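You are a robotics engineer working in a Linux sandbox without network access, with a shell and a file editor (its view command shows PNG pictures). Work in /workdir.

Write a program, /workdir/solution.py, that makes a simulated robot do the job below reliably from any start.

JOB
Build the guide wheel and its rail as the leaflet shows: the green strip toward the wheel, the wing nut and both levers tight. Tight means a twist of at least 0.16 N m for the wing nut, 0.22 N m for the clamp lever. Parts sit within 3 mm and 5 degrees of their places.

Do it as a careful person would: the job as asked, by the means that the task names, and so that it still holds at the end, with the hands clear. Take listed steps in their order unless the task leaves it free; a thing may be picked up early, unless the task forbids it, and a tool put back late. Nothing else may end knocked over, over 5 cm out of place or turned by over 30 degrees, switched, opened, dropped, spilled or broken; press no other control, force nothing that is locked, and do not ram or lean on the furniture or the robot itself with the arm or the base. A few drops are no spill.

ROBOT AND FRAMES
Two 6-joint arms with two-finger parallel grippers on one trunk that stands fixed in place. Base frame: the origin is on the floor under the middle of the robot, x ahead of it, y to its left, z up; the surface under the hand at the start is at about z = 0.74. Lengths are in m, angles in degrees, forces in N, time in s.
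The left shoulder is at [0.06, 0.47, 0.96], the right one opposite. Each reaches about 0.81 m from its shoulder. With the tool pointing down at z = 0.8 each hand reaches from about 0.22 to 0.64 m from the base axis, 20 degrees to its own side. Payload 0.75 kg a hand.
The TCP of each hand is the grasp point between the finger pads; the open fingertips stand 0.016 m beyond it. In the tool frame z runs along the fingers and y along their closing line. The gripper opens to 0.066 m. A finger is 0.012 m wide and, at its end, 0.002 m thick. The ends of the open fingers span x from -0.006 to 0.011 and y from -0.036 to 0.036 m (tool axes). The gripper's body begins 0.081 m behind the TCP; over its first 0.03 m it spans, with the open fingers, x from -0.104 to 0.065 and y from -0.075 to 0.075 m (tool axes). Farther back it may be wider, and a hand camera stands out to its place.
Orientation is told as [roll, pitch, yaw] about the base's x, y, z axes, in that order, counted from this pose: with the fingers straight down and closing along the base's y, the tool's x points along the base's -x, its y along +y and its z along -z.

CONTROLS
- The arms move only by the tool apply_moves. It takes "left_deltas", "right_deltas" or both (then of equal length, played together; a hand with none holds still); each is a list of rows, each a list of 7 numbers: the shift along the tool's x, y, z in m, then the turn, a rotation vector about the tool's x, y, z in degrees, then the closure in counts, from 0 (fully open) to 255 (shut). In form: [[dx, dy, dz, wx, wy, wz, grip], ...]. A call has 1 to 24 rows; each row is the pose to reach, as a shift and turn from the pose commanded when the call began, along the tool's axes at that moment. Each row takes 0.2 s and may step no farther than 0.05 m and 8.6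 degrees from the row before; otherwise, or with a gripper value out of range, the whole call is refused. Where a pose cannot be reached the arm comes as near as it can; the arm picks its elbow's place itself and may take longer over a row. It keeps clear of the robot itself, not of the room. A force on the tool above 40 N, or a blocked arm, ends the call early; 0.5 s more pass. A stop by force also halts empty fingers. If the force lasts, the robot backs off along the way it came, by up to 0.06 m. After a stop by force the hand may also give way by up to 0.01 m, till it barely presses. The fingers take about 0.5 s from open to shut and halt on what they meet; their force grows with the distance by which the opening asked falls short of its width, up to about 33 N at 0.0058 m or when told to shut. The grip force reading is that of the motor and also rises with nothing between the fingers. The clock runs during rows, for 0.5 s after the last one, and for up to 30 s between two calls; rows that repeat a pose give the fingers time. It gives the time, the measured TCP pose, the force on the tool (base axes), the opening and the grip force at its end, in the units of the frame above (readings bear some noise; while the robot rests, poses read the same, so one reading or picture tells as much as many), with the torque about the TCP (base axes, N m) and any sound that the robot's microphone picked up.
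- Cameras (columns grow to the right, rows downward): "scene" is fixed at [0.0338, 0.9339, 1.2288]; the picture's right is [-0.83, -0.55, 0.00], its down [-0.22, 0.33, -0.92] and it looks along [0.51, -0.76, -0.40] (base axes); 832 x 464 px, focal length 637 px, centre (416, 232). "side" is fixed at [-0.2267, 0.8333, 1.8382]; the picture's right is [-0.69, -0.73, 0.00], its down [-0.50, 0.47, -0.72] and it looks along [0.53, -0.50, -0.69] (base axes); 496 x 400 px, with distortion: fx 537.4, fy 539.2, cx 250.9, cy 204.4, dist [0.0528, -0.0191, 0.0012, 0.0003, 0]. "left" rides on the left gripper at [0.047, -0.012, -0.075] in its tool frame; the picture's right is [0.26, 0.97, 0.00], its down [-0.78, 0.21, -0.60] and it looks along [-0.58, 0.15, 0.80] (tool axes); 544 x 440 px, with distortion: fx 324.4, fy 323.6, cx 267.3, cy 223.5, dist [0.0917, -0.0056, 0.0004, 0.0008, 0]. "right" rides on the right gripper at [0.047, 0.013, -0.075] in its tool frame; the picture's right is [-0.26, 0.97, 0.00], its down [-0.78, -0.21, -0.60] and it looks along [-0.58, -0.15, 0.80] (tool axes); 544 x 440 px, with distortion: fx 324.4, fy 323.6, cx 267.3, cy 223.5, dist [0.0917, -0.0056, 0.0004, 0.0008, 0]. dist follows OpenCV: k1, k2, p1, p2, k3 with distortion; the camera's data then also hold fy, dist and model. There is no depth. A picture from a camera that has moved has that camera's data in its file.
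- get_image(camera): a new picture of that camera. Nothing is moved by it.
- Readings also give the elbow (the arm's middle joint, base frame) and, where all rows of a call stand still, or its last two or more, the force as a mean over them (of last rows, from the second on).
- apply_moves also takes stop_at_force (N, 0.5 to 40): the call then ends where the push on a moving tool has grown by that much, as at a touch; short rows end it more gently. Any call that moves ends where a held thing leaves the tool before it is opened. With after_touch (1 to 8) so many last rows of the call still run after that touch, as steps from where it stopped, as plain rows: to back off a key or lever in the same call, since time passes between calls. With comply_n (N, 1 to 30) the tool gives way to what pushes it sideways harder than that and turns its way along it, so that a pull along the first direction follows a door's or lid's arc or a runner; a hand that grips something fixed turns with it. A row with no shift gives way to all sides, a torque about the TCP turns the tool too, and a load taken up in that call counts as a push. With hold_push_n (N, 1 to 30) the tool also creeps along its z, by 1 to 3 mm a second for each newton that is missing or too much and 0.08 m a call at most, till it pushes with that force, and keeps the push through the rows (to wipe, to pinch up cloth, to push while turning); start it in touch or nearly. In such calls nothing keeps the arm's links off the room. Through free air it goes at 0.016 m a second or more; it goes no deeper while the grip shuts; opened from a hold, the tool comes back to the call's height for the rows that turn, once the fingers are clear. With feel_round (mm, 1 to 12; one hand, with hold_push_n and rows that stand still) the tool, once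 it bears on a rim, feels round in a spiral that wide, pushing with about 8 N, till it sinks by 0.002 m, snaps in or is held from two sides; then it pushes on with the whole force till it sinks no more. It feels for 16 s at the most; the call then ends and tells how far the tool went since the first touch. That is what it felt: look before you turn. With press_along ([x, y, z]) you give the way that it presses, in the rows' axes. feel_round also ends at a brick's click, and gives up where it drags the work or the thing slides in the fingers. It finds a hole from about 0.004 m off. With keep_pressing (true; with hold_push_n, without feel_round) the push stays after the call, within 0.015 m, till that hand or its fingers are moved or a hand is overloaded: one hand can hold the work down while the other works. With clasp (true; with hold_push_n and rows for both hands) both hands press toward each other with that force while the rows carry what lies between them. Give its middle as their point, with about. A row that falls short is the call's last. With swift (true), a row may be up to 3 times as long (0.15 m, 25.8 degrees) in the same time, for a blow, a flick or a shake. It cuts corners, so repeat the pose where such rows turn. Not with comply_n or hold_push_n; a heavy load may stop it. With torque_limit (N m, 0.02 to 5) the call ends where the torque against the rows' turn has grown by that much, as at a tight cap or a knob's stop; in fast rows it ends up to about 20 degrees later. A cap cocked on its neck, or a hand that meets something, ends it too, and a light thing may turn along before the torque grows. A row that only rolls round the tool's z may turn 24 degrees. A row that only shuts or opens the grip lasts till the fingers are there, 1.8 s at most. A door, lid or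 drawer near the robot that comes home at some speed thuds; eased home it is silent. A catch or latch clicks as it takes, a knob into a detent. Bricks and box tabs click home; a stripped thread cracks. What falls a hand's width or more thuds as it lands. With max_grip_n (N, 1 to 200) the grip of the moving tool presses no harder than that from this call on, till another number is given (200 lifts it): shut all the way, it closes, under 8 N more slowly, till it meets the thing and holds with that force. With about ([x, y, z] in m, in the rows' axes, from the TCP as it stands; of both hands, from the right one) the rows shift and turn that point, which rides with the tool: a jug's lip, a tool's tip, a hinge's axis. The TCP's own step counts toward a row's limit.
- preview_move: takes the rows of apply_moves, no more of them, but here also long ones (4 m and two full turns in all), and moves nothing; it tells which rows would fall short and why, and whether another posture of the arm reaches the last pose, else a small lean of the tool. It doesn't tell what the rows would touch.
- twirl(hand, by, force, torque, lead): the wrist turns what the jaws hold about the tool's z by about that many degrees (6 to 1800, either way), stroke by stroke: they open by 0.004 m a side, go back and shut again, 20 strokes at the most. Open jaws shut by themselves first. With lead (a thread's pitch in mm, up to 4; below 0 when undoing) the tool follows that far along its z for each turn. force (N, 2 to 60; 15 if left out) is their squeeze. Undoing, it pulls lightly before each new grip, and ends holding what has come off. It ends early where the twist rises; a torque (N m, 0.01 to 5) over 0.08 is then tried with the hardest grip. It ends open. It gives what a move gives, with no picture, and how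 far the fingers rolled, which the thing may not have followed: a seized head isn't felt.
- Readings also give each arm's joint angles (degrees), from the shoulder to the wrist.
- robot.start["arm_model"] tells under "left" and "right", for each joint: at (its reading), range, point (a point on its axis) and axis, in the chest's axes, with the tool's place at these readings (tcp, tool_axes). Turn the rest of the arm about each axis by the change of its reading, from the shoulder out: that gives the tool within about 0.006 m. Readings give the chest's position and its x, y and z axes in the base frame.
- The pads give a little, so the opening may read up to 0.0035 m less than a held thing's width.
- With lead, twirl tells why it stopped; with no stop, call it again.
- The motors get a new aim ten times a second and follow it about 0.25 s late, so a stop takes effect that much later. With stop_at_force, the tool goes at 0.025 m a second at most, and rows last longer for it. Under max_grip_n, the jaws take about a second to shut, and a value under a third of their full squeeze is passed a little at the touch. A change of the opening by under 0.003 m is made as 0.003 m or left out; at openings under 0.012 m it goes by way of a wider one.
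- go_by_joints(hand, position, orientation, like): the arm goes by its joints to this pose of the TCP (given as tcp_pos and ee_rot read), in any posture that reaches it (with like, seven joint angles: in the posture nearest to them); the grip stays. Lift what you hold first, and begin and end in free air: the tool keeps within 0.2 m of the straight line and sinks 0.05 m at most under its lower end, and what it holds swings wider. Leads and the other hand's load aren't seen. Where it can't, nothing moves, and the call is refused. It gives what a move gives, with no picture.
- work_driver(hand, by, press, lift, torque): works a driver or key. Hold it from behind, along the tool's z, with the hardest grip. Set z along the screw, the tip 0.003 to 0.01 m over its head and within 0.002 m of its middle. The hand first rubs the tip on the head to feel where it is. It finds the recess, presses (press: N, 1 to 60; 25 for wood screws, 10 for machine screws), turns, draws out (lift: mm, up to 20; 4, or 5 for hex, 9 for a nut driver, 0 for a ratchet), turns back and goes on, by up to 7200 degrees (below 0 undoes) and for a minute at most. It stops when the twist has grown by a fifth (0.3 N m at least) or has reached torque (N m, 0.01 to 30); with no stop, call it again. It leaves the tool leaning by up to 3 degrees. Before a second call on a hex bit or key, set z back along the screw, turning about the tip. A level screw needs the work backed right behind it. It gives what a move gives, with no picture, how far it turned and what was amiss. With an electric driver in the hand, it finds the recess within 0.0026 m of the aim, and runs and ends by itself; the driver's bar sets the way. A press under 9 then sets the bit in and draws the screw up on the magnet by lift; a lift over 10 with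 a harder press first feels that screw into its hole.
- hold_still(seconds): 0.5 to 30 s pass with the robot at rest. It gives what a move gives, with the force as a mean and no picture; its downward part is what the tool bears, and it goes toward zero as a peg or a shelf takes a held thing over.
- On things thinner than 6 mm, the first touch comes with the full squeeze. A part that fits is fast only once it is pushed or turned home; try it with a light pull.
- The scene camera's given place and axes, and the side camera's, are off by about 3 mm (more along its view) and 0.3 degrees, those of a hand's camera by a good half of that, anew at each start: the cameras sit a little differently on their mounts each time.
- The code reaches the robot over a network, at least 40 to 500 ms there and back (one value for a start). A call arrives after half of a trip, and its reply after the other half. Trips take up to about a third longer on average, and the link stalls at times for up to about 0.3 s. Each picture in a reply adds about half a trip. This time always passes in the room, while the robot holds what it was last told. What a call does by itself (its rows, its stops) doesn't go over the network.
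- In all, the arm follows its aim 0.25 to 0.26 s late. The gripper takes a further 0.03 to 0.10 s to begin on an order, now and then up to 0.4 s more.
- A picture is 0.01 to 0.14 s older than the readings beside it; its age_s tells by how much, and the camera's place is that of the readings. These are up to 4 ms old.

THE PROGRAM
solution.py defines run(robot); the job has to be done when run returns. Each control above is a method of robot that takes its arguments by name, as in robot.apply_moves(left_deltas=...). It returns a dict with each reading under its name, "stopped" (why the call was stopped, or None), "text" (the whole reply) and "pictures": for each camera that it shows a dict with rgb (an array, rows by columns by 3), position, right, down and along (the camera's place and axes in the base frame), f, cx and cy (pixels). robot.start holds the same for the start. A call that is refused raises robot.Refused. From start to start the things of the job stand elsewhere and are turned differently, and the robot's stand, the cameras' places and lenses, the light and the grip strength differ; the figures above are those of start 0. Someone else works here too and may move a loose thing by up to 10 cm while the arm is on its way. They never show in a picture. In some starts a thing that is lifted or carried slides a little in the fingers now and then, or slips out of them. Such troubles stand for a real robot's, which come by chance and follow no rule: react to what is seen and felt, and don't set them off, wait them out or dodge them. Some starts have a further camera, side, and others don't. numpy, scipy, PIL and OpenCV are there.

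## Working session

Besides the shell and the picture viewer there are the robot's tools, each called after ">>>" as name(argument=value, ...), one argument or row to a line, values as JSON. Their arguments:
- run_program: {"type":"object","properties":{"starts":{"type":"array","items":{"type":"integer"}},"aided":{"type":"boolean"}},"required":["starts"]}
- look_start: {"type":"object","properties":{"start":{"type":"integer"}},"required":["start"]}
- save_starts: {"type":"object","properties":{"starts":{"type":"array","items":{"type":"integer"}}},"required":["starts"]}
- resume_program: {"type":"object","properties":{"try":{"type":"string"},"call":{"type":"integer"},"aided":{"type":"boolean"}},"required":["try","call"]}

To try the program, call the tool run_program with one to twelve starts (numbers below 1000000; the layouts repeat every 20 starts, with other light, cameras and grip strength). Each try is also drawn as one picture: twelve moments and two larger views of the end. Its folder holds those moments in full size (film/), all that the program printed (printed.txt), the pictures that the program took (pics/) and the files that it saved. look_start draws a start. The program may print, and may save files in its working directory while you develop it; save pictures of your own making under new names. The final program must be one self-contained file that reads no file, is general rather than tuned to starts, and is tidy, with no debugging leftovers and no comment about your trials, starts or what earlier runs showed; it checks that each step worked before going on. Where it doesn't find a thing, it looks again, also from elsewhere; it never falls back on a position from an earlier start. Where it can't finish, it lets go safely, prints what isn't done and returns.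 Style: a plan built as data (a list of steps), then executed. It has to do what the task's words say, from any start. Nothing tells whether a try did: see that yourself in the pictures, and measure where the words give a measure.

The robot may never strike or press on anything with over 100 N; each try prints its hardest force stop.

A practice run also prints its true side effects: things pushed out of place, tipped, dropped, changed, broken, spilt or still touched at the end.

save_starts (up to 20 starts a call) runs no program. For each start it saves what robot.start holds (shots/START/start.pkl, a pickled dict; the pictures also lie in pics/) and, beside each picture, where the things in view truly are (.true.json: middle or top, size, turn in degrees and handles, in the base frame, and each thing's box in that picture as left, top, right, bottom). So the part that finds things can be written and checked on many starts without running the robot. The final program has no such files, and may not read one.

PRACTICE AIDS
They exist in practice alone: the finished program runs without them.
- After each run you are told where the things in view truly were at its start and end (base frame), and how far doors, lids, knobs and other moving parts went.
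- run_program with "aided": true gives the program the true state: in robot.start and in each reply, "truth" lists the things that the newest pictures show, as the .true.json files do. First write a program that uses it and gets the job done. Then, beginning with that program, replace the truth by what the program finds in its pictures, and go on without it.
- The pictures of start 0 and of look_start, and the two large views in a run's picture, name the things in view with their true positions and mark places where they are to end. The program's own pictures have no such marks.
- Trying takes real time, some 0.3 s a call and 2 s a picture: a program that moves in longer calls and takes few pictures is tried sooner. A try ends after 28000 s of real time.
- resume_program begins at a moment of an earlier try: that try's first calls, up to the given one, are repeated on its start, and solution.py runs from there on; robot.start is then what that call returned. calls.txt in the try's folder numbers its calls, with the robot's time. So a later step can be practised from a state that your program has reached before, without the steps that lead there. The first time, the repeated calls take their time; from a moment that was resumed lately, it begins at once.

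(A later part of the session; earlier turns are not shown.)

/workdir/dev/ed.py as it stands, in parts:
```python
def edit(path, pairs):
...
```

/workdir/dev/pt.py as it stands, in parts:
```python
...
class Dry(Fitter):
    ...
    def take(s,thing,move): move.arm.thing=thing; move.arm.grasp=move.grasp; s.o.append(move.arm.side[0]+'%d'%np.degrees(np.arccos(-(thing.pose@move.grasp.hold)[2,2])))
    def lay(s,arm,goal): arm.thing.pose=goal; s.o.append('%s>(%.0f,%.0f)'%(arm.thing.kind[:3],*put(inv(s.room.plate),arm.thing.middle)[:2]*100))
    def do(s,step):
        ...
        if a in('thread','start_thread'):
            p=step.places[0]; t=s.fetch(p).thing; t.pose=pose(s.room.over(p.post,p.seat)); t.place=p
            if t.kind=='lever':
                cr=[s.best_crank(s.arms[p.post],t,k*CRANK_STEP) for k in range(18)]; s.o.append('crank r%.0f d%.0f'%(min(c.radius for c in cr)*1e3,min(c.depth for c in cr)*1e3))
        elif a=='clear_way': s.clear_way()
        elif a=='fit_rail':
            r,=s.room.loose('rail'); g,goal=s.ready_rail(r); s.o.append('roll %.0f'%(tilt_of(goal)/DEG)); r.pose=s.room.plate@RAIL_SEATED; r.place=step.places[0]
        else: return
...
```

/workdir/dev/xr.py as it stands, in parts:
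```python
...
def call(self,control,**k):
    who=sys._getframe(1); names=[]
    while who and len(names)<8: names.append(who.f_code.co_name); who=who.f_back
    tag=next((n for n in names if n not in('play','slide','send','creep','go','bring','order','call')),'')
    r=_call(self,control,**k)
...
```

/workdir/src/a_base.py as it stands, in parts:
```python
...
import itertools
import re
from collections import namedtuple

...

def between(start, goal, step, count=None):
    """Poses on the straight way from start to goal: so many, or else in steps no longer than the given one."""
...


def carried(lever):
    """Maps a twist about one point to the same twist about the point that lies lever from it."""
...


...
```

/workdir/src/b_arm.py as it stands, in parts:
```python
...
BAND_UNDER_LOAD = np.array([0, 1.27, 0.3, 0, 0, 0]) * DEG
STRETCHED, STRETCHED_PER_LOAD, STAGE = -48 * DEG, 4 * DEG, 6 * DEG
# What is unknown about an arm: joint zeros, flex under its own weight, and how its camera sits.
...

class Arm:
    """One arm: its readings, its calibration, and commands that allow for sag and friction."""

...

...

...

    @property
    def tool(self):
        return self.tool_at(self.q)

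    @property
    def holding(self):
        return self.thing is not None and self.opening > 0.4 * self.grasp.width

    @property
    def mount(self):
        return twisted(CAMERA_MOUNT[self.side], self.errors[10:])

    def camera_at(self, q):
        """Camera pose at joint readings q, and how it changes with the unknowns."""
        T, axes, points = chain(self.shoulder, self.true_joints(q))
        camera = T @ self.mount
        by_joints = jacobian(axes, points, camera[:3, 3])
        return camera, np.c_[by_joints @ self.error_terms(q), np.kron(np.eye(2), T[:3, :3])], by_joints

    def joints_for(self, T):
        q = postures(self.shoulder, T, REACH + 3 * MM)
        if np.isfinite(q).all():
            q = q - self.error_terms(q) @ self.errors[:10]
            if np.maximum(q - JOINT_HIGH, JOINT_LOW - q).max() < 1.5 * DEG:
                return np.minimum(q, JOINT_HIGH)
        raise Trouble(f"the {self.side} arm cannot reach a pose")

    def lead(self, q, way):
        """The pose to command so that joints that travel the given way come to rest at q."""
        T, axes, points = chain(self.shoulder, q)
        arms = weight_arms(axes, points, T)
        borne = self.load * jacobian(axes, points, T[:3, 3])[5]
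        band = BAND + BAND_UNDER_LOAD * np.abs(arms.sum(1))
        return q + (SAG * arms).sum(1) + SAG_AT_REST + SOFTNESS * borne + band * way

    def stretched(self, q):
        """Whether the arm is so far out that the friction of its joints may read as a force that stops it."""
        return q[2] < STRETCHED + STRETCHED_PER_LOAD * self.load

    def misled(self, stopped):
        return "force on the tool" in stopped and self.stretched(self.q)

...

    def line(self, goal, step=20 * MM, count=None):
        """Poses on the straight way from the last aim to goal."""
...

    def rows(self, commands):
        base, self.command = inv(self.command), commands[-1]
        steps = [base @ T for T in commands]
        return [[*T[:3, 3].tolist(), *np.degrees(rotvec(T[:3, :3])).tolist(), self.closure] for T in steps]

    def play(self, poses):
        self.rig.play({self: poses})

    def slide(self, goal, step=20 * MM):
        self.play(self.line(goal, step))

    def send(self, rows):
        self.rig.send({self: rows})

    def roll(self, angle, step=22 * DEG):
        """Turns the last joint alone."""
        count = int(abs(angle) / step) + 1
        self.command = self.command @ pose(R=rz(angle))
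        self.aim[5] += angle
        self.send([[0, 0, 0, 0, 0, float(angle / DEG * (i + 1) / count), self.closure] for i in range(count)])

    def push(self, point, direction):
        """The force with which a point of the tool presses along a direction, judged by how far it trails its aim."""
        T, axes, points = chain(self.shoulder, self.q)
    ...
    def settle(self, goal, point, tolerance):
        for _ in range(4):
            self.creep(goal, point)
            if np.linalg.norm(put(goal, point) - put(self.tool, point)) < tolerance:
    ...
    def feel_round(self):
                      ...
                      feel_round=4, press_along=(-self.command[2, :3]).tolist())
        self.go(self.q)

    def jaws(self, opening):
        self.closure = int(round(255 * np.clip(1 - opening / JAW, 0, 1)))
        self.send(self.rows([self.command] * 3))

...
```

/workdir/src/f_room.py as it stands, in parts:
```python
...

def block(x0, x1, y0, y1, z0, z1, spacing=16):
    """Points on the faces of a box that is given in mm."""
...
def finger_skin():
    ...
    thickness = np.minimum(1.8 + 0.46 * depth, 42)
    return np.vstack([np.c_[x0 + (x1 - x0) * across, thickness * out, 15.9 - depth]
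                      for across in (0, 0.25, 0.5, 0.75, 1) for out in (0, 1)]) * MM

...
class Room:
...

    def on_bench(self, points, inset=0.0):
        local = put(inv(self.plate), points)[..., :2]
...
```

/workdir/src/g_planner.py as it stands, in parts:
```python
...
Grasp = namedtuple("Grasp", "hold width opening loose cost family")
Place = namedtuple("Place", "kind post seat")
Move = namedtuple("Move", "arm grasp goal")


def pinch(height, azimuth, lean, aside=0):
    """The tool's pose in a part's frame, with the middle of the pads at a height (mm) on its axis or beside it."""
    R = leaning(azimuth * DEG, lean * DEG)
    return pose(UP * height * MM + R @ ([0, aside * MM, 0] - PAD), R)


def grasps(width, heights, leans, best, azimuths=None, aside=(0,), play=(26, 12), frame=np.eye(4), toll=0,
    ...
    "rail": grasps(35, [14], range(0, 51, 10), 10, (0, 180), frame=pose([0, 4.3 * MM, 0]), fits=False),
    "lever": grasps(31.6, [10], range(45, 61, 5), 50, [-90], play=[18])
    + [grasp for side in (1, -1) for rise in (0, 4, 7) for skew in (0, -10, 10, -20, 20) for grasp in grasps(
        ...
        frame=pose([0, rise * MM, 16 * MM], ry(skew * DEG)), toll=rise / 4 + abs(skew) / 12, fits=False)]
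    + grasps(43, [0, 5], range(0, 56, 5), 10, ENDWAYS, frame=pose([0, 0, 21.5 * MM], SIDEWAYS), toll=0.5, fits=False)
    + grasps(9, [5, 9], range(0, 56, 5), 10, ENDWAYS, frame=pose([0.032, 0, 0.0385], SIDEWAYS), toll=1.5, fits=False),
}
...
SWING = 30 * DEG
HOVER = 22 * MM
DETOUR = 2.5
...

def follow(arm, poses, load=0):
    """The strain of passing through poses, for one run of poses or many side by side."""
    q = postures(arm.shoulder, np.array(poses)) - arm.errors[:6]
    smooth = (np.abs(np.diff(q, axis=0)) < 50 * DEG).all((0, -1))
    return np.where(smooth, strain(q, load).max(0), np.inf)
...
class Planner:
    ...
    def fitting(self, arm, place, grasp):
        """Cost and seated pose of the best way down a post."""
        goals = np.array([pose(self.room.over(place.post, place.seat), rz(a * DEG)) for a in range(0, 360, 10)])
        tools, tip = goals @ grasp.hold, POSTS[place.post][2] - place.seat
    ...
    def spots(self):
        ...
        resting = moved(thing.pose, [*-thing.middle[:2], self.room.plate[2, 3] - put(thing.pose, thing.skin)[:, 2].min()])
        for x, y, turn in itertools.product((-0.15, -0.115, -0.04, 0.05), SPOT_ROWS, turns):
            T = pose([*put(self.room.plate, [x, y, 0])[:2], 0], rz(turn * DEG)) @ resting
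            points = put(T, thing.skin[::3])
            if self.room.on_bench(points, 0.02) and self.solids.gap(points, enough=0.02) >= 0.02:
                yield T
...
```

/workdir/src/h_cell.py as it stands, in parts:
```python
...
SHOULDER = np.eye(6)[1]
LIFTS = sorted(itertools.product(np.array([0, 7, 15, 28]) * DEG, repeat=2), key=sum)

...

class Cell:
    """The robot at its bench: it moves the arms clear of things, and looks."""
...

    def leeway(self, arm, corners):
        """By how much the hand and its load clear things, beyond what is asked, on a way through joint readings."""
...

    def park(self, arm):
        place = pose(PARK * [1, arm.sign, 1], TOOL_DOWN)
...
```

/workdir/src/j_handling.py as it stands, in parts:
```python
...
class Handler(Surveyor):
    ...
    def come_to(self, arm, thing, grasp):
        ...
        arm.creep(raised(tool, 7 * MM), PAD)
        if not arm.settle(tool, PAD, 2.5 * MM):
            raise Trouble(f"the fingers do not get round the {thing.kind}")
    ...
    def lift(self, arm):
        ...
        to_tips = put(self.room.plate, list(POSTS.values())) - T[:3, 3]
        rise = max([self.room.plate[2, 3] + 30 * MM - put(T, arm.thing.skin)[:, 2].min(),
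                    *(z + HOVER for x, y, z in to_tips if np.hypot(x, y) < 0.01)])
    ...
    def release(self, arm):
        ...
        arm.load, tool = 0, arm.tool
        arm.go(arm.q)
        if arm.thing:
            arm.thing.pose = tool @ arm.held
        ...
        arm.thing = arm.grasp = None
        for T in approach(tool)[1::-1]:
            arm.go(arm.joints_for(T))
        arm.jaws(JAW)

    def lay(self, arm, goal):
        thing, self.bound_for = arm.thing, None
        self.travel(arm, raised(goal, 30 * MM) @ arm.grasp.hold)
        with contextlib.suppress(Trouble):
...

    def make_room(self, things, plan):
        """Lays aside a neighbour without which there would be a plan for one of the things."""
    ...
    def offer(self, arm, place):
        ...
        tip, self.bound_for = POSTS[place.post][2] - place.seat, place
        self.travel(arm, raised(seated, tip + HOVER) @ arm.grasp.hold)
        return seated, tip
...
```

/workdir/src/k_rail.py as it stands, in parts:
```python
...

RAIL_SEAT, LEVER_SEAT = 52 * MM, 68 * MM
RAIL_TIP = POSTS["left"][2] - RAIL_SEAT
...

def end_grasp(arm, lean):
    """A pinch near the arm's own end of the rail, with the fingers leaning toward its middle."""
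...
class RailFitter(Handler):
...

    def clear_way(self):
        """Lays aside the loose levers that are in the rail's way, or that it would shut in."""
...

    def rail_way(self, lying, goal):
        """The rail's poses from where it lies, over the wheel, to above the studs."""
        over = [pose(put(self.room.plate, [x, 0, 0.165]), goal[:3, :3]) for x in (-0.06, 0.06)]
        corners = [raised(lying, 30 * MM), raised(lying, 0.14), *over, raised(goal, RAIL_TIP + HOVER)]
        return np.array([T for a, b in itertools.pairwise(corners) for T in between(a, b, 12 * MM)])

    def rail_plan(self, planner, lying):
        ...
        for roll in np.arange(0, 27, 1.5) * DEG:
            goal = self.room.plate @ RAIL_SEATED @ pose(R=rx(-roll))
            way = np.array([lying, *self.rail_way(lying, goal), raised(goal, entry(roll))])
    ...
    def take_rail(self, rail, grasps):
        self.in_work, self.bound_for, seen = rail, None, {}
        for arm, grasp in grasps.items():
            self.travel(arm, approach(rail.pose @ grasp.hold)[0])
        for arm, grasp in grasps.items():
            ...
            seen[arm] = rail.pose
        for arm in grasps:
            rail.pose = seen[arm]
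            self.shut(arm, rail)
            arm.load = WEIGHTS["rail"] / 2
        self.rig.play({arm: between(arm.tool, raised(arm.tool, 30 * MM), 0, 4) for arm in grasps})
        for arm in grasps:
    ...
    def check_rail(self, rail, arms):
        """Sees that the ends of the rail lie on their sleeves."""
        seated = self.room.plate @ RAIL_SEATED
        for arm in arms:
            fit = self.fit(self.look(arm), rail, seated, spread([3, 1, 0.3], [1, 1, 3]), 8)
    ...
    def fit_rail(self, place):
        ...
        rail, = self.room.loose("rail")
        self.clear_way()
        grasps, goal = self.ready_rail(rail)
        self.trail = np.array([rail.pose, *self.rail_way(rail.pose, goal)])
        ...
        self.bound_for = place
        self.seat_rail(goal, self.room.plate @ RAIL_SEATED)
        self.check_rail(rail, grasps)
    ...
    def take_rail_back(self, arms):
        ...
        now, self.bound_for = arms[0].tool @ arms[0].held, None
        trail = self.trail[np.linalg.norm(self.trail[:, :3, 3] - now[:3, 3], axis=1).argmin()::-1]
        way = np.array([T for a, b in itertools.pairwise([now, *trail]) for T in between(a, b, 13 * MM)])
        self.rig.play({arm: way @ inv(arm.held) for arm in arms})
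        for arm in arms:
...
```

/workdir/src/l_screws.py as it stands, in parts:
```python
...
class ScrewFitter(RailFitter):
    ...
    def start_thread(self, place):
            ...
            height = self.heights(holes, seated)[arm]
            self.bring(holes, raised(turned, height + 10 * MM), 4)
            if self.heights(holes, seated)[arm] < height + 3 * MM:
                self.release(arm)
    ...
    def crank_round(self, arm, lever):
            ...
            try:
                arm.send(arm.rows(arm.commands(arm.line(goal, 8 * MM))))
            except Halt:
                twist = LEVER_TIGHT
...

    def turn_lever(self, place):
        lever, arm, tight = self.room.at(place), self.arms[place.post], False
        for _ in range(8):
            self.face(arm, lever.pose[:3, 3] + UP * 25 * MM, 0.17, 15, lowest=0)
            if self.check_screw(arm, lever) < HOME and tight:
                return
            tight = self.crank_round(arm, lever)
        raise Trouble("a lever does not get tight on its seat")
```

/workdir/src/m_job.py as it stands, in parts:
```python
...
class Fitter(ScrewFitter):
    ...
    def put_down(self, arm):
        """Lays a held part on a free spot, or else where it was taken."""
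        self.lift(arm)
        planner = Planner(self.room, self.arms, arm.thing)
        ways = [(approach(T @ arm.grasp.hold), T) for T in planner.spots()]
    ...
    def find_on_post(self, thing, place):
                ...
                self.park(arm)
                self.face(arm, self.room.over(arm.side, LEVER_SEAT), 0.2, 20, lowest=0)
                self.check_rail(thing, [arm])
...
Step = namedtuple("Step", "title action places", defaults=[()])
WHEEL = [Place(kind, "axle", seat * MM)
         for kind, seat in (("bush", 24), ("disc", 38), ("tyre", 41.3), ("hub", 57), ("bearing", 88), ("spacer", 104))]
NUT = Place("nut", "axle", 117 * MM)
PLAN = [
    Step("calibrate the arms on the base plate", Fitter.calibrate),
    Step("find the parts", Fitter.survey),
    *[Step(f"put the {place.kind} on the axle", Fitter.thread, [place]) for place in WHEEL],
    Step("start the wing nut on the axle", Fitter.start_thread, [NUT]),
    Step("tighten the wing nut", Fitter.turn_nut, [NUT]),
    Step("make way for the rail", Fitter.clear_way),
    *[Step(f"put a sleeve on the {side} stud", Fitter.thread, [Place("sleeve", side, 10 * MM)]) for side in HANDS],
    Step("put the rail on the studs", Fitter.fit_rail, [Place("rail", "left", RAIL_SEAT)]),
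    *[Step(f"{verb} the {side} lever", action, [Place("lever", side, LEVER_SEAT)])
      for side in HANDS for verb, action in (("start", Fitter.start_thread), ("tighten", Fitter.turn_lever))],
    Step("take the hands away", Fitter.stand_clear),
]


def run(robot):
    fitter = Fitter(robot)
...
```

```bash
cd /workdir/dev; cp -r ../src /tmp/src_042; cat > e1.py <<'E'
from ed import edit
edit('a_base.py',[("import re\n",""),
(('def between(','def carried('),'''def swept(start, twist, count):
    return np.array([twisted(start, twist * (i + 1) / count) for i in range(count)])


def steps_for(twist, step, turn=6 * DEG):
    return int(max(np.linalg.norm(twist[3:]) / step, np.linalg.norm(twist[:3]) / turn)) + 1


def between(start, goal, step, count=None):
    """Poses on the straight way from start to goal: so many, or else in steps no longer than the given one."""
    twist = twist_to(start, goal)
    return swept(start, twist, count or steps_for(twist, step))


def through(corners, step):
    """Poses on the straight ways from each corner to the next."""
    return np.array([T for a, b in itertools.pairwise(corners) for T in between(a, b, step)])


def nearest(poses, T):
    """Which of the poses is most like T."""
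    return int(np.argmin([np.linalg.norm(twist_to(other, T) * [0.1, 0.1, 0.1, 1, 1, 1]) for other in poses]))


''')])
edit('b_arm.py',[("STRETCHED, STRETCHED_PER_LOAD, STAGE = -48 * DEG, 4 * DEG, 6 * DEG","STRETCHED, STRETCHED_PER_LOAD, INCH = -28 * DEG, 2.5 * DEG, 2.5 * DEG\nRISING, SINKING = -1, 1\nPACE = np.array([2.2, 2.2, 3, 6, 5, 6]) * DEG"),
('''class Arm:
''','''def stairs(a, b):
    """Legs from joint readings a to b in which shoulder and elbow never go opposite ways."""
    top = np.r_[a[0], np.minimum(a, b)[1:3], a[3:]]
    if (a - top).max() < 0.3 * DEG:
        return [(b, SINKING)]
    return [(b, RISING)] if (b - top)[1:3].max() < 0.3 * DEG else [(top, RISING), (b, SINKING)]


class Arm:
'''),
(('    def stretched(','    def line('),'''    @property
    def stretched(self):
        """The elbow angle beyond which the friction of the joints may read as a force that stops the arm."""
        return STRETCHED + STRETCHED_PER_LOAD * self.load

    def misled(self, halt):
        return "force on the tool" in str(halt) and self.q[2] < self.stretched

    def order(self, q, way):
        """Sends joints that travel the given way to readings q, and tells why they were stopped, if they were."""
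        self.way, self.trim = way, np.zeros(3)
        c = self.lead(q, way)
        T, flip = chain(self.shoulder, c)[0], -self.sign
        like = np.degrees([flip * c[0], c[1], 0, c[2] + np.pi / 2, flip * c[3], c[4], flip * c[5]])
        stopped = self.rig.call("go_by_joints", hand=self.side, position=T[:3, 3].tolist(),
                                orientation=np.degrees(euler(T[:3, :3])).tolist(), like=like.tolist())["stopped"]
        self.aim, self.command = (self.q.copy(), chain(self.shoulder, self.q)[0]) if stopped else (q.copy(), T)
        return stopped

    def relax(self):
        """Stays where the arm has got to, pressing on nothing."""
        self.order(self.q, np.zeros(6))

    def leg(self, q, sense=None):
        way = np.sign(q - self.q)
        way[1:3] = sense or way[1:3]
        if stopped := self.order(q, way):
            self.relax()
            raise Halt(stopped)

    def climb(self, goal):
        """Goes by the joints; where the arm is stretched by stairs, on which the friction of two joints cancels."""
        start = self.aim
        share = (self.stretched - start[2]) / (goal[2] - start[2] + 1e-9)
        corners = [start, start + share * (goal - start), goal] if 0.1 < share < 0.9 else [start, goal]
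        for a, b in itertools.pairwise(corners):
            for q, sense in stairs(a, b) if a[2] + b[2] < 2 * self.stretched else [(b, None)]:
                if sense and (self.way[1:3] != sense).any():
                    self.leg(self.aim, sense)
                self.leg(q, sense)

    def inch(self, goal):
        for q in np.linspace(self.aim, goal, int(np.abs(goal - self.aim)[1:3].max() / INCH) + 2)[1:]:
            self.climb(q)

    def go(self, goal):
        """Goes to joint readings through free air."""
        try:
            self.climb(goal)
        except Halt as halt:
            if not self.misled(halt):
                raise
            self.inch(goal)

'''),
(('    def rows(self','    def push('),'''    def rows(self, commands):
        base, self.command = inv(self.command), commands[-1]
        steps = [base @ T for T in commands]
        return [[*T[:3, 3].tolist(), *np.degrees(rotvec(T[:3, :3])).tolist(), self.closure] for T in steps]

    def play(self, poses):
        self.rig.play({self: poses})

    def slide(self, goal, step=20 * MM):
        self.play(self.line(goal, step))

    def glide(self, poses):
        """Passes along closely spaced poses, with all joints at a gentle pace."""
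        effort = np.cumsum(np.linalg.norm(np.diff(postures(self.shoulder, poses), axis=0) / PACE, axis=1))
        self.play([poses[0], *poses[1:][np.diff(np.floor(effort), prepend=0) > 0], poses[-1]])

    def roll(self, angle, step=22 * DEG):
        """Turns the last joint alone."""
        self.aim[5] += angle
        count = int(abs(angle) / step) + 1
        self.rig.move({self: [self.command @ pose(R=rz(angle * (i + 1) / count)) for i in range(count)]})

'''),
("        self.go(self.q)\n\n    def jaws","        self.relax()\n\n    def jaws"),
("        self.send(self.rows([self.command] * 3))","        self.rig.move({self: [self.command] * 3})"),
(('    def send(self, rows):\n        """Plays',None),'''    def move(self, commands):
        """Commands one or both tools to a few poses each; if they are stopped, they stay where they have got to."""
        rows = {arm.side + "_deltas": arm.rows(commands[arm]) for arm in commands}
        if stopped := self.call("apply_moves", **rows)["stopped"]:
            for arm in commands:
                arm.relax()
            raise Halt(stopped)

    def send(self, paths):
        """Takes the tools of one or both arms through equally many poses, in rows as short as they have to be."""
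        legs = {arm: list(itertools.pairwise([arm.command, *arm.commands(path)])) for arm, path in paths.items()}
        counts = np.max([[steps_for(twist_to(a, b), 48 * MM, 8.4 * DEG) for a, b in legs[arm]] for arm in legs], 0)
        commands = {arm: [T for (a, b), count in zip(legs[arm], counts) for T in between(a, b, 0, count)] for arm in legs}
        for first in range(0, counts.sum(), 24):
            self.move({arm: commands[arm][first:first + 24] for arm in commands})

    def play(self, paths):
        """Like send, but inches past a stop that friction may have caused."""
        try:
            self.send(paths)
        except Halt as halt:
            if not (misled := [arm for arm in paths if arm.misled(halt)]):
                raise
            path = paths[misled[0]]
            done = min(nearest(path, misled[0].tool) + 2, len(path))
            for arm in paths:
                arm.inch(arm.joints_for(paths[arm][done - 1]))
            if done < len(path):
                self.play({arm: paths[arm][done:] for arm in paths})
'''),
("        for _ in range(4):\n            self.creep","        for _ in range(6):\n            self.creep"),
])
edit('f_room.py',[('''    return np.vstack([np.c_[x0 + (x1 - x0) * across, thickness * out, 15.9 - depth]
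                      for across in (0, 0.25, 0.5, 0.75, 1) for out in (0, 1)]) * MM''',
'''    return np.vstack([np.c_[x0 + (x1 - x0) * across, thickness * out, 15.9 - depth]
                      for across, out in itertools.product(np.linspace(0, 1, 5), repeat=2) if {across, out} & {0, 1}]) * MM'''),
("def block(x0, x1, y0, y1, z0, z1, spacing=16)","def block(x0, x1, y0, y1, z0, z1, spacing=14)"),
("KIT = [",'''Place = namedtuple("Place", "kind post seat")
WHEEL = [Place(kind, "axle", seat * MM)
         for kind, seat in (("bush", 24), ("disc", 38), ("tyre", 41.3), ("hub", 57), ("bearing", 88), ("spacer", 104))]
NUT = Place("nut", "axle", 117 * MM)
SLEEVES = [Place("sleeve", side, 10 * MM) for side in HANDS]
RAIL = Place("rail", "left", 52 * MM)
LEVERS = [Place("lever", side, 68 * MM) for side in HANDS]
PLACES = [*WHEEL, NUT, *SLEEVES, RAIL, *LEVERS]
ACROSS = rz(np.pi / 2)
KIT = ['''),
('''    def on_bench(''','''    def seated(self, place):
        """The pose of a part in its place."""
        if place == RAIL:
            return self.plate @ pose([POSTS[place.post][0], 0, place.seat], ACROSS)
        return pose(self.over(place.post, place.seat))

    def on_bench('''),
])
edit('g_planner.py',[('Place = namedtuple("Place", "kind post seat")\n',''),
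("50, [-90], play=[18])","50, [-90, 90], play=[18])"),
("    + grasps(43, [0, 5], range(0, 56, 5), 10, ENDWAYS, frame=pose([0, 0, 21.5 * MM], SIDEWAYS), toll=0.5, fits=False)\n",""),
("pose(self.room.over(place.post, place.seat), rz(a * DEG))","self.room.seated(place) @ pose(R=rz(a * DEG))"),
("(-0.15, -0.115, -0.04, 0.05)","(-0.135, -0.11, -0.04, 0.05)"),
('''            if self.room.on_bench(points, 0.02) and self.solids.gap(points, enough=0.02) >= 0.02:''',
'''            if (self.room.on_bench(points, -0.026 if thing.kind == "disc" else 0.02)
                    and self.solids.gap(np.vstack([points, points + UP * LIFT]), enough=0.02) >= 0.02):'''),
("HOVER = 22 * MM","HOVER, LIFT = 22 * MM, 30 * MM"),
])
edit('h_cell.py',[("LIFTS = sorted(itertools.product(np.array([0, 7, 15, 28]) * DEG, repeat=2), key=sum)",
"SHRUGS = sorted(itertools.product(np.array([0, 7, 15, 28]) * DEG, repeat=2), key=sum)\nRISES = sorted(itertools.product(np.array([0, 25, 50, 90, 140]) * MM, repeat=2), key=sum)"),
('''class Cell:''','''def low_ways(start, goal):
    """Closely spaced poses on ways from start to goal, turning either way round; the lowest ways come first."""
    for first, last in RISES:
        a, b = raised(start, first), raised(goal, last)
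        twist = twist_to(a, b)
        for turn in [twist[:3], twist[:3] - 2 * np.pi * unit(twist[:3])][:1 + (abs(twist[2]) > np.pi / 2)]:
            way = swept(a, np.r_[turn, twist[3:]], steps_for(np.r_[turn, twist[3:]], 3 * MM, DEG))
            share = np.arange(1, len(way) + 1) / len(way)
            way[:, 2, 3] -= max(twist[5], 0) * (share - share ** 2)
            yield np.array([*between(start, a, 3 * MM), *way, *between(b, goal, 3 * MM)])


class Cell:'''),
(('    def leeway(','    def park('),'''    def leeway(self, arm, tools):
        """By how much the hand and its load clear things, beyond what is asked, on a way through tool poses."""
        points, margins = hand_skin(arm.side, arm.opening)
        if arm.thing:
            carried_points = put(arm.held, arm.thing.skin)
            points, margins = np.vstack([points, carried_points]), np.r_[margins, 0 * carried_points[:, 0]]
        solids = Solids(self.room.contents(arm.thing))
        gaps = np.array([self.room.clearance((points, margins), T, solids, PASSING) for T in tools])
        gone = np.r_[0, np.cumsum(np.linalg.norm(np.diff(np.array(tools)[:, :3, 3], axis=0), axis=1))]
        asked = np.minimum(PASSING, np.minimum(gaps[0] + 0.2 * gone, gaps[-1] + 0.2 * (gone[-1] - gone)))
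        return (gaps - asked).min() + 2 * MM

    def travel(self, arm, goal):
        """Goes to a tool pose by the joints, with the shoulder raised on the way as far as it takes."""
        def shortfall(way):
            return max(-self.leeway(arm, [arm.tool_at(q) for a, b in itertools.pairwise(way) for q in
                                          np.linspace(a, b, int(np.linalg.norm(SWEEP * (b - a)) / 0.02) + 2)]), 0)

        end = arm.joints_for(goal)
        ways = [(0, [arm.aim, arm.aim - first * SHOULDER, end - last * SHOULDER, end]) for first, last in SHRUGS]
        if (way := cheapest(ways, shortfall, 0.8 * PASSING)[1]) is None:
            raise Trouble(f"the {arm.side} arm has no free way")
        for a, b in itertools.pairwise(way):
            for q in np.linspace(a, b, int(np.ceil(np.abs(b - a).max() / (75 * DEG))) + 1)[1:]:
                arm.go(q)

    def carry(self, arm, goal):
        """Takes a held part to a tool pose slowly, level and low; by the joints only if there is no such way."""
        start = arm.tool_at(arm.aim)
        bearable = max(follow(arm, [T], arm.load) for T in (start, goal)) + 3
        for way in low_ways(start, goal):
            if follow(arm, way, arm.load, 6 * DEG) < bearable and self.leeway(arm, [*way[::5], goal]) >= 0:
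                return arm.glide(way)
        self.travel(arm, goal)

''')])
edit('g_planner.py',[("def follow(arm, poses, load=0):","def follow(arm, poses, load=0, stride=50 * DEG):"),("< 50 * DEG).all","< stride).all")])
edit('j_handling.py',[("self.room.plate[2, 3] + 30 * MM - put","self.room.plate[2, 3] + LIFT - put"),
("        arm.go(arm.q)\n","        arm.relax()\n"),
("""        for T in approach(tool)[1::-1]:
            arm.go(arm.joints_for(T))
""","""        arm.play(through([tool, *approach(tool)[1::-1]], 10 * MM))
"""),
("self.travel(arm, raised(goal, 30 * MM) @ arm.grasp.hold)","self.carry(arm, raised(goal, LIFT) @ arm.grasp.hold)"),
("self.travel(arm, raised(seated, tip + HOVER) @ arm.grasp.hold)","self.carry(arm, raised(seated, tip + HOVER) @ arm.grasp.hold)"),
("arm.settle(tool, PAD, 2.5 * MM)","arm.settle(tool, PAD, 2.7 * MM)"),
('''    def make_room(''','''    def clear_way(self, *places):
        """Lays aside the loose parts that those in the places would shut in, or that are in the rail's way."""
        for thing in self.room.loose():
            own = [place for place in PLACES if place.kind == thing.kind and not self.room.at(place)]
            ahead = [(SHAPES[place.kind], self.room.seated(place))
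                     for place in places if PLACES.index(place) < PLACES.index(own[0])]
            points = put(thing.pose, thing.skin)
            if not ahead or Solids(ahead).gap(points, enough=0.2) >= 0.2:
                continue
            now, later = (Planner(self.room, self.arms, thing, self.room.loose(), solids) for solids in ((), ahead))
            covered = min(Solids(ahead).gap(points + UP * rise) for rise in (0, LIFT / 2, LIFT)) < 8 * MM
            in_way = RAIL in places and thing.kind == "lever" and self.in_front(thing.pose, thing)
            if covered or in_way or later.takings().min() > now.takings().min() + 3:
                place = min(own, key=lambda place: np.linalg.norm(self.room.seated(place)[:3, 3] - thing.middle))
                self.lay_aside(thing, lambda T: later.onward(T, place))

    def make_room('''),
("            if not ahead or Solids(ahead).gap(points, enough=0.2) >= 0.2:","            if not ahead or Solids(ahead).gap(points, enough=0.35) >= 0.35:"),
])
edit('k_rail.py',[(("RAIL_SEAT, LEVER_SEAT","def end_grasp"),'''RAIL_TIP = POSTS[RAIL.post][2] - RAIL.seat
RAIL_READY = pose([-0.135, 0, 0], ACROSS)


'''),
(("    def clear_way(","    def rail_way("),""),
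("""        corners = [raised(lying, 30 * MM), raised(lying, 0.14), *over, raised(goal, RAIL_TIP + HOVER)]
        return np.array([T for a, b in itertools.pairwise(corners) for T in between(a, b, 12 * MM)])""",
"""        return through([raised(lying, LIFT), raised(lying, 0.14), *over, raised(goal, RAIL_TIP + HOVER)], 12 * MM)"""),
("goal = self.room.plate @ RAIL_SEATED @ pose(R=rx(-roll))","goal = self.room.seated(RAIL) @ pose(R=rx(-roll))"),
("""        for arm, grasp in grasps.items():
            self.travel(arm, approach""","""        for arm in grasps:
            self.park(arm)
        for arm, grasp in grasps.items():
            self.travel(arm, approach"""),
("raised(arm.tool, 30 * MM), 0, 4)","raised(arm.tool, LIFT), 0, 4)"),
("        seated = self.room.plate @ RAIL_SEATED\n","        seated = self.room.seated(RAIL)\n"),
("        self.clear_way()\n","        self.clear_way(RAIL)\n"),
("self.seat_rail(goal, self.room.plate @ RAIL_SEATED)","self.seat_rail(goal, self.room.seated(RAIL))"),
(("        trail = self.trail[np","        self.rig.play({arm: way @"),"        way = through([now, *self.trail[nearest(self.trail, now)::-1]], 13 * MM)\n"),
])
edit('l_screws.py',[('''            self.bring(holes, raised(turned, height + 10 * MM), 4)
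            if self''','''            with contextlib.suppress(Halt):
                self.rig.send({arm: arm.line(raised(turned, height + 8 * MM) @ inv(arm.held), count=4)})
            if self'''),
('''                arm.send(arm.rows(arm.commands(arm.line(goal, 8 * MM))))
''','''                (self.rig.send if twist > LEVER_RUBS else self.rig.play)({arm: arm.line(goal, 8 * MM)})
'''),
(("    def turn_lever(",None),'''    def turn_lever(self, place):
        """Cranks a lever till it is on its seat and a further hard push no longer turns it."""
        lever, arm, pushes = self.room.at(place), self.arms[place.post], 0
        for _ in range(10):
            self.face(arm, lever.pose[:3, 3] + UP * 25 * MM, 0.17, 15, lowest=0)
            before = yaw_of(lever.pose)
            if self.check_screw(arm, lever) < HOME and pushes > 1 and abs(wrap(yaw_of(lever.pose) - before)) < 12 * DEG:
                return
            pushes = pushes + 1 if self.crank_round(arm, lever) else 0
        raise Trouble("a lever does not get tight on its seat")
''')])
edit('m_job.py',[('''        """Lays a held part on a free spot, or else where it was taken."""
        self.lift(arm)
''','''        """Lays a held part on a free spot, or else where it was taken; lets go of one that its thread holds."""
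        try:
            self.lift(arm)
        except Halt:
            return self.release(arm)
'''),
("self.room.over(arm.side, LEVER_SEAT)","self.room.over(arm.side, RAIL.seat)"),
(("WHEEL = [","def run("),'''PLAN = [
    Step("calibrate the arms on the base plate", Fitter.calibrate),
    Step("find the parts", Fitter.survey),
    Step("put the bush on the axle", Fitter.thread, WHEEL[:1]),
    Step("make way for the wheel", Fitter.clear_way, [*WHEEL[1:], NUT]),
    *[Step(f"put the {place.kind} on the axle", Fitter.thread, [place]) for place in WHEEL[1:]],
    Step("start the wing nut on the axle", Fitter.start_thread, [NUT]),
    Step("tighten the wing nut", Fitter.turn_nut, [NUT]),
    Step("make way for the rail", Fitter.clear_way, [*SLEEVES, RAIL]),
    *[Step(f"put a sleeve on the {place.post} stud", Fitter.thread, [place]) for place in SLEEVES],
    Step("put the rail on the studs", Fitter.fit_rail, [RAIL]),
    *[Step(f"{verb} the {place.post} lever", action, [place])
      for place in LEVERS for verb, action in (("start", Fitter.start_thread), ("tighten", Fitter.turn_lever))],
    Step("take the hands away", Fitter.stand_clear),
]


''')])
E
python3 e1.py; cd /workdir; grep -n "arm.send\|\.go(\|RAIL_SEAT\|LEVER_SEAT" src/*.py
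python3 - <<'E'
import re
p='/workdir/dev/pt.py'; s=open(p).read()
s=s.replace("s.clear_way()","s.clear_way(*step.places)").replace("s.room.plate@RAIL_SEATED","s.room.seated(RAIL)")
s=s.replace("    def lay(s,arm,goal): arm.thing.pose=goal;","""    def way(s,arm,start,goal):
        arm.aim=arm.joints_for(start); arm.q=arm.aim.copy(); arm.opening=arm.grasp.width; arm.held=inv(arm.grasp.hold); arm.load=WEIGHTS.get(arm.thing.kind,0)
        arm.glide=lambda w: s.o.append('^%.0f/%.0f'%(((w@arm.held)[:,2,3].max()-BENCH)*1e3,postures(arm.shoulder,w)[:,2].min()/DEG)); s.travel=lambda a,g: s.o.append('JOINTS'); s.carry(arm,goal); arm.load=0
    def lay(s,arm,goal): s.way(arm,raised(arm.thing.pose,LIFT)@arm.grasp.hold,raised(goal,LIFT)@arm.grasp.hold); arm.thing.pose=goal;""")
s=s.replace("p=step.places[0]; t=s.fetch(p).thing;","p=step.places[0]; arm=s.fetch(p); t=arm.thing; g=Planner(s.room,s.arms,t).fitting(arm,p,arm.grasp)[1]; s.way(arm,raised(t.pose,LIFT)@arm.grasp.hold,raised(g,POSTS[p.post][2]-p.seat+HOVER)@arm.grasp.hold);")
open(p,'w').write(s)
p='/workdir/dev/xr.py'; s=open(p).read()
s=s.replace("('play','slide','send','creep','go','bring','order','call')","('play','slide','send','creep','go','bring','order','call','move','leg','climb','glide')").replace("len(names)<8","len(names)<12")
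open(p,'w').write(s)
E
cd dev; (timeout 560 python3 pt.py 2 8 15 1 > /tmp/a.txt 2>&1 & timeout 560 python3 pt.py 18 12 5 9 > /tmp/b.txt 2>&1; wait); cat /tmp/a.txt /tmp/b.txt
```

```text
src/h_cell.py:75:                arm.go(q)
2 bus 0.3 r29 ^175/-29 | r29 ^55/-13 tyr>(5,-42) | dis 0.4 l19 ^175/-22 | tyr -0.5 r35 ^175/-26 | hub 0.1 l25 ^175/-16 | bea 0.3 l25 ^200/-28 | spa 0.4 l19 ^175/-19 | nut 0.6 l14 ^175/-28 | | sle 3.0 r19 ^55/9 sle>(-11,-8) sle 0.0 l25 ^193/-18 | sle 0.5 r25 ^128/-28 | r10 ^80/-23 rai>(-14,0) roll 0 | lev 6.3 r8 ^48/4 lev>(-11,-20) lev 3.2 l40 JOINTS crank r46 d10 | lev 2.1 r35 ^128/-38 crank r43 d10 | 63s
8 bus 0.6 r29 ^175/-16 | | dis 3.3 l29 ^30/-39 dis>(-14,-0) dis 0.1 r19 ^170/-29 | tyr 3.2 l50 ^175/-60 | hub 2.8 l19 ^30/3 hub>(-11,20) hub 0.0 r25 ^200/-48 | bea 0.6 r25 ^175/-22 | spa 0.3 r25 ^200/-25 | nut 3.1 l14 ^30/-7 nut>(-14,16) nut 0.2 r19 ^200/-33 | r24 ^98/-43 lev>(-4,-48) | sle 8.6 r25 ^170/-54 sle>(-14,20) sle 6.1 l50 ^128/-52 | sle 0.4 r25 ^128/-31 | r10 ^80/-17 rai>(-14,0) roll 19 | lev 5.9 r8 ^138/-45 lev>(-14,8) lev 2.9 l40 ^128/-58 crank r40 d-5 | lev 1.9 r35 ^128/-29 crank r43 d10 | 74s
15 bus 0.5 r29 ^175/-45 | | dis 0.4 l19 ^175/-37 | tyr -0.6 l35 ^175/-28 | hub 0.2 l19 ^175/-37 | bea 0.1 r25 ^175/-62 | spa 0.3 l25 ^175/-25 | nut 3.9 l10 ^80/-40 nut>(-14,-8) nut 0.2 l19 ^200/-38 | !!!! the lever cannot be laid aside 15s
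1 bus 0.5 r29 ^175/-43 | | dis 1.5 l35 ^175/-45 | tyr 3.6 l45 ^175/-55 | hub 0.5 l29 ^175/-60 | bea 0.5 r25 ^175/-59 | spa 0.5 l29 ^175/-53 | nut 1.2 l29 ^175/-57 | | sle 3.0 r25 ^120/-33 sle>(-11,4) sle 0.3 l29 ^120/-51 | sle 0.3 r29 ^153/-50 | r10 ^170/-37 rai>(-14,0) roll 3 | lev 6.5 r35 JOINTS lev>(-14,4) lev 2.3 l35 ^103/-15 crank r43 d10 | lev 10.0 r39 JOINTS lev>(-11,-20) lev 2.1 r35 ^128/-40 crank r43 d10 | 48s
18 bus 0.4 r29 ^175/-26 | r46 ^138/-50 lev>(-4,-48) | dis 0.5 l29 ^240/-51 | tyr -0.8 l35 ^175/-25 | hub 0.0 l25 ^175/-47 | bea 0.3 l29 ^200/-43 | spa 0.3 l19 ^175/-55 | nut 0.5 l19 ^175/-59 | r8 ^48/20 lev>(-11,-36) | sle 0.0 l25 ^170/-42 | sle 0.2 r29 ^153/-44 | r10 ^170/-32 rai>(-14,0) roll 0 | lev 5.3 r25 ^138/-48 lev>(-11,12) lev 1.7 l35 ^128/-16 crank r43 d10 | lev 1.8 r35 ^128/-30 crank r43 d10 | 66s
12 bus 0.4 r29 ^240/-40 | | dis 0.5 l25 ^175/-15 | tyr -0.4 l35 ^175/-29 | hub 0.5 l25 ^175/-15 | bea 0.5 r19 ^175/-51 | spa 0.6 l19 ^175/-19 | nut 0.3 l19 ^175/-21 | | sle 2.6 r19 ^55/-27 sle>(-11,-8) sle 0.0 l25 ^170/-15 | sle 0.1 r29 ^128/-43 | r10 ^80/-23 rai>(-14,0) roll 0 | lev 5.7 r6 ^48/18 lev>(-11,-20) lev 2.5 l35 JOINTS crank r46 d10 | lev 3.7 r35 ^153/-36 crank r46 d10 | 71s
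5 bus 0.5 r29 ^175/-26 | | dis 0.5 l29 ^240/-51 | tyr -0.8 l35 ^175/-27 | hub 0.0 l25 ^200/-53 | bea 0.3 r19 ^175/-46 | spa 0.4 l19 ^175/-55 | nut 0.3 l19 ^175/-59 | | sle 2.9 r19 ^55/3 sle>(-11,-4) sle 0.1 l25 ^170/-42 | sle 3.9 r45 ^153/-45 | r10 ^170/-24 rai>(-14,0) roll 0 | lev 6.1 r16 ^98/-47 lev>(-11,8) lev 1.9 l35 ^103/-28 crank r43 d10 | lev 2.4 r35 ^128/-52 crank r43 d10 | 60s
9 bus 0.6 r29 ^175/-15 | | dis 0.5 l25 ^240/-43 | tyr -0.7 l35 ^175/-24 | hub 0.1 l19 ^175/-39 | bea 0.2 r19 ^175/-29 | spa 0.8 l19 ^175/-35 | nut 1.0 l14 ^175/-46 | r8 ^98/6 lev>(-4,-36) | sle 2.8 r25 ^120/-52 sle>(-11,-4) sle 0.1 l25 ^170/-26 | sle 0.5 r25 ^128/-16 | r10 ^80/-11 rai>(-14,0) roll 0 | lev 5.2 r8 ^98/-42 lev>(-14,8) lev 1.9 l35 ^128/-5 crank r46 d10 | lev 2.1 r35 JOINTS crank r46 d10 | 96s
```

```bash
cd /workdir; ls; wc -l src/*.py dev/*.py; cat solution.py; ls runs | tail -5
```

```text
dev
out
pics
runs
shots
solution.py
src
start0
   199 src/a_base.py
   277 src/b_arm.py
   204 src/c_vision.py
   130 src/d_calibration.py
    35 src/e_parts.py
   133 src/f_room.py
   200 src/g_planner.py
    96 src/h_cell.py
   167 src/i_survey.py
   253 src/j_handling.py
   137 src/k_rail.py
   141 src/l_screws.py
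   112 src/m_job.py
    18 dev/an1.py
    19 dev/an2.py
    27 dev/cam.py
    21 dev/cov.py
    54 dev/dims.py
   330 dev/e1.py
     9 dev/ed.py
    29 dev/em1.py
    40 dev/em2.py
    14 dev/em3.py
    34 dev/em4.py
    24 dev/ev.py
    18 dev/fd0.py
    17 dev/fd1.py
    12 dev/fd2.py
     7 dev/ff.py
    18 dev/ff2.py
    38 dev/fg1.py
    25 dev/fx1.py
    28 dev/fx2.py
    45 dev/fx3.py
    50 dev/fx4.py
    49 dev/fx5.py
     4 dev/harness.py
    17 dev/hb.py
    45 dev/kin.py
    12 dev/lf.py
    44 dev/lib0.py
    42 dev/lib1.py
     6 dev/pics.py
    29 dev/pl1.py
    44 dev/pt.py
    15 dev/pt2.py
    16 dev/pv.py
     6 dev/q.py
    14 dev/sheet.py
     3 dev/sv.py
    20 dev/sv1.py
     7 dev/sv2.py
    23 dev/sv3.py
    11 dev/t1.py
     7 dev/t2.py
    15 dev/top.py
     9 dev/ty.py
    88 dev/vis0.py
    18 dev/viz.py
    50 dev/xp.py
    60 dev/xq.py
   131 dev/xr.py
  3746 total
import sys; sys.path.insert(0,'/workdir/dev')
from xr import *
def run(robot): job(robot,troubles=5,lenient=True)
042_start4
042_start5
042_start7
042_start8
042_start9
```

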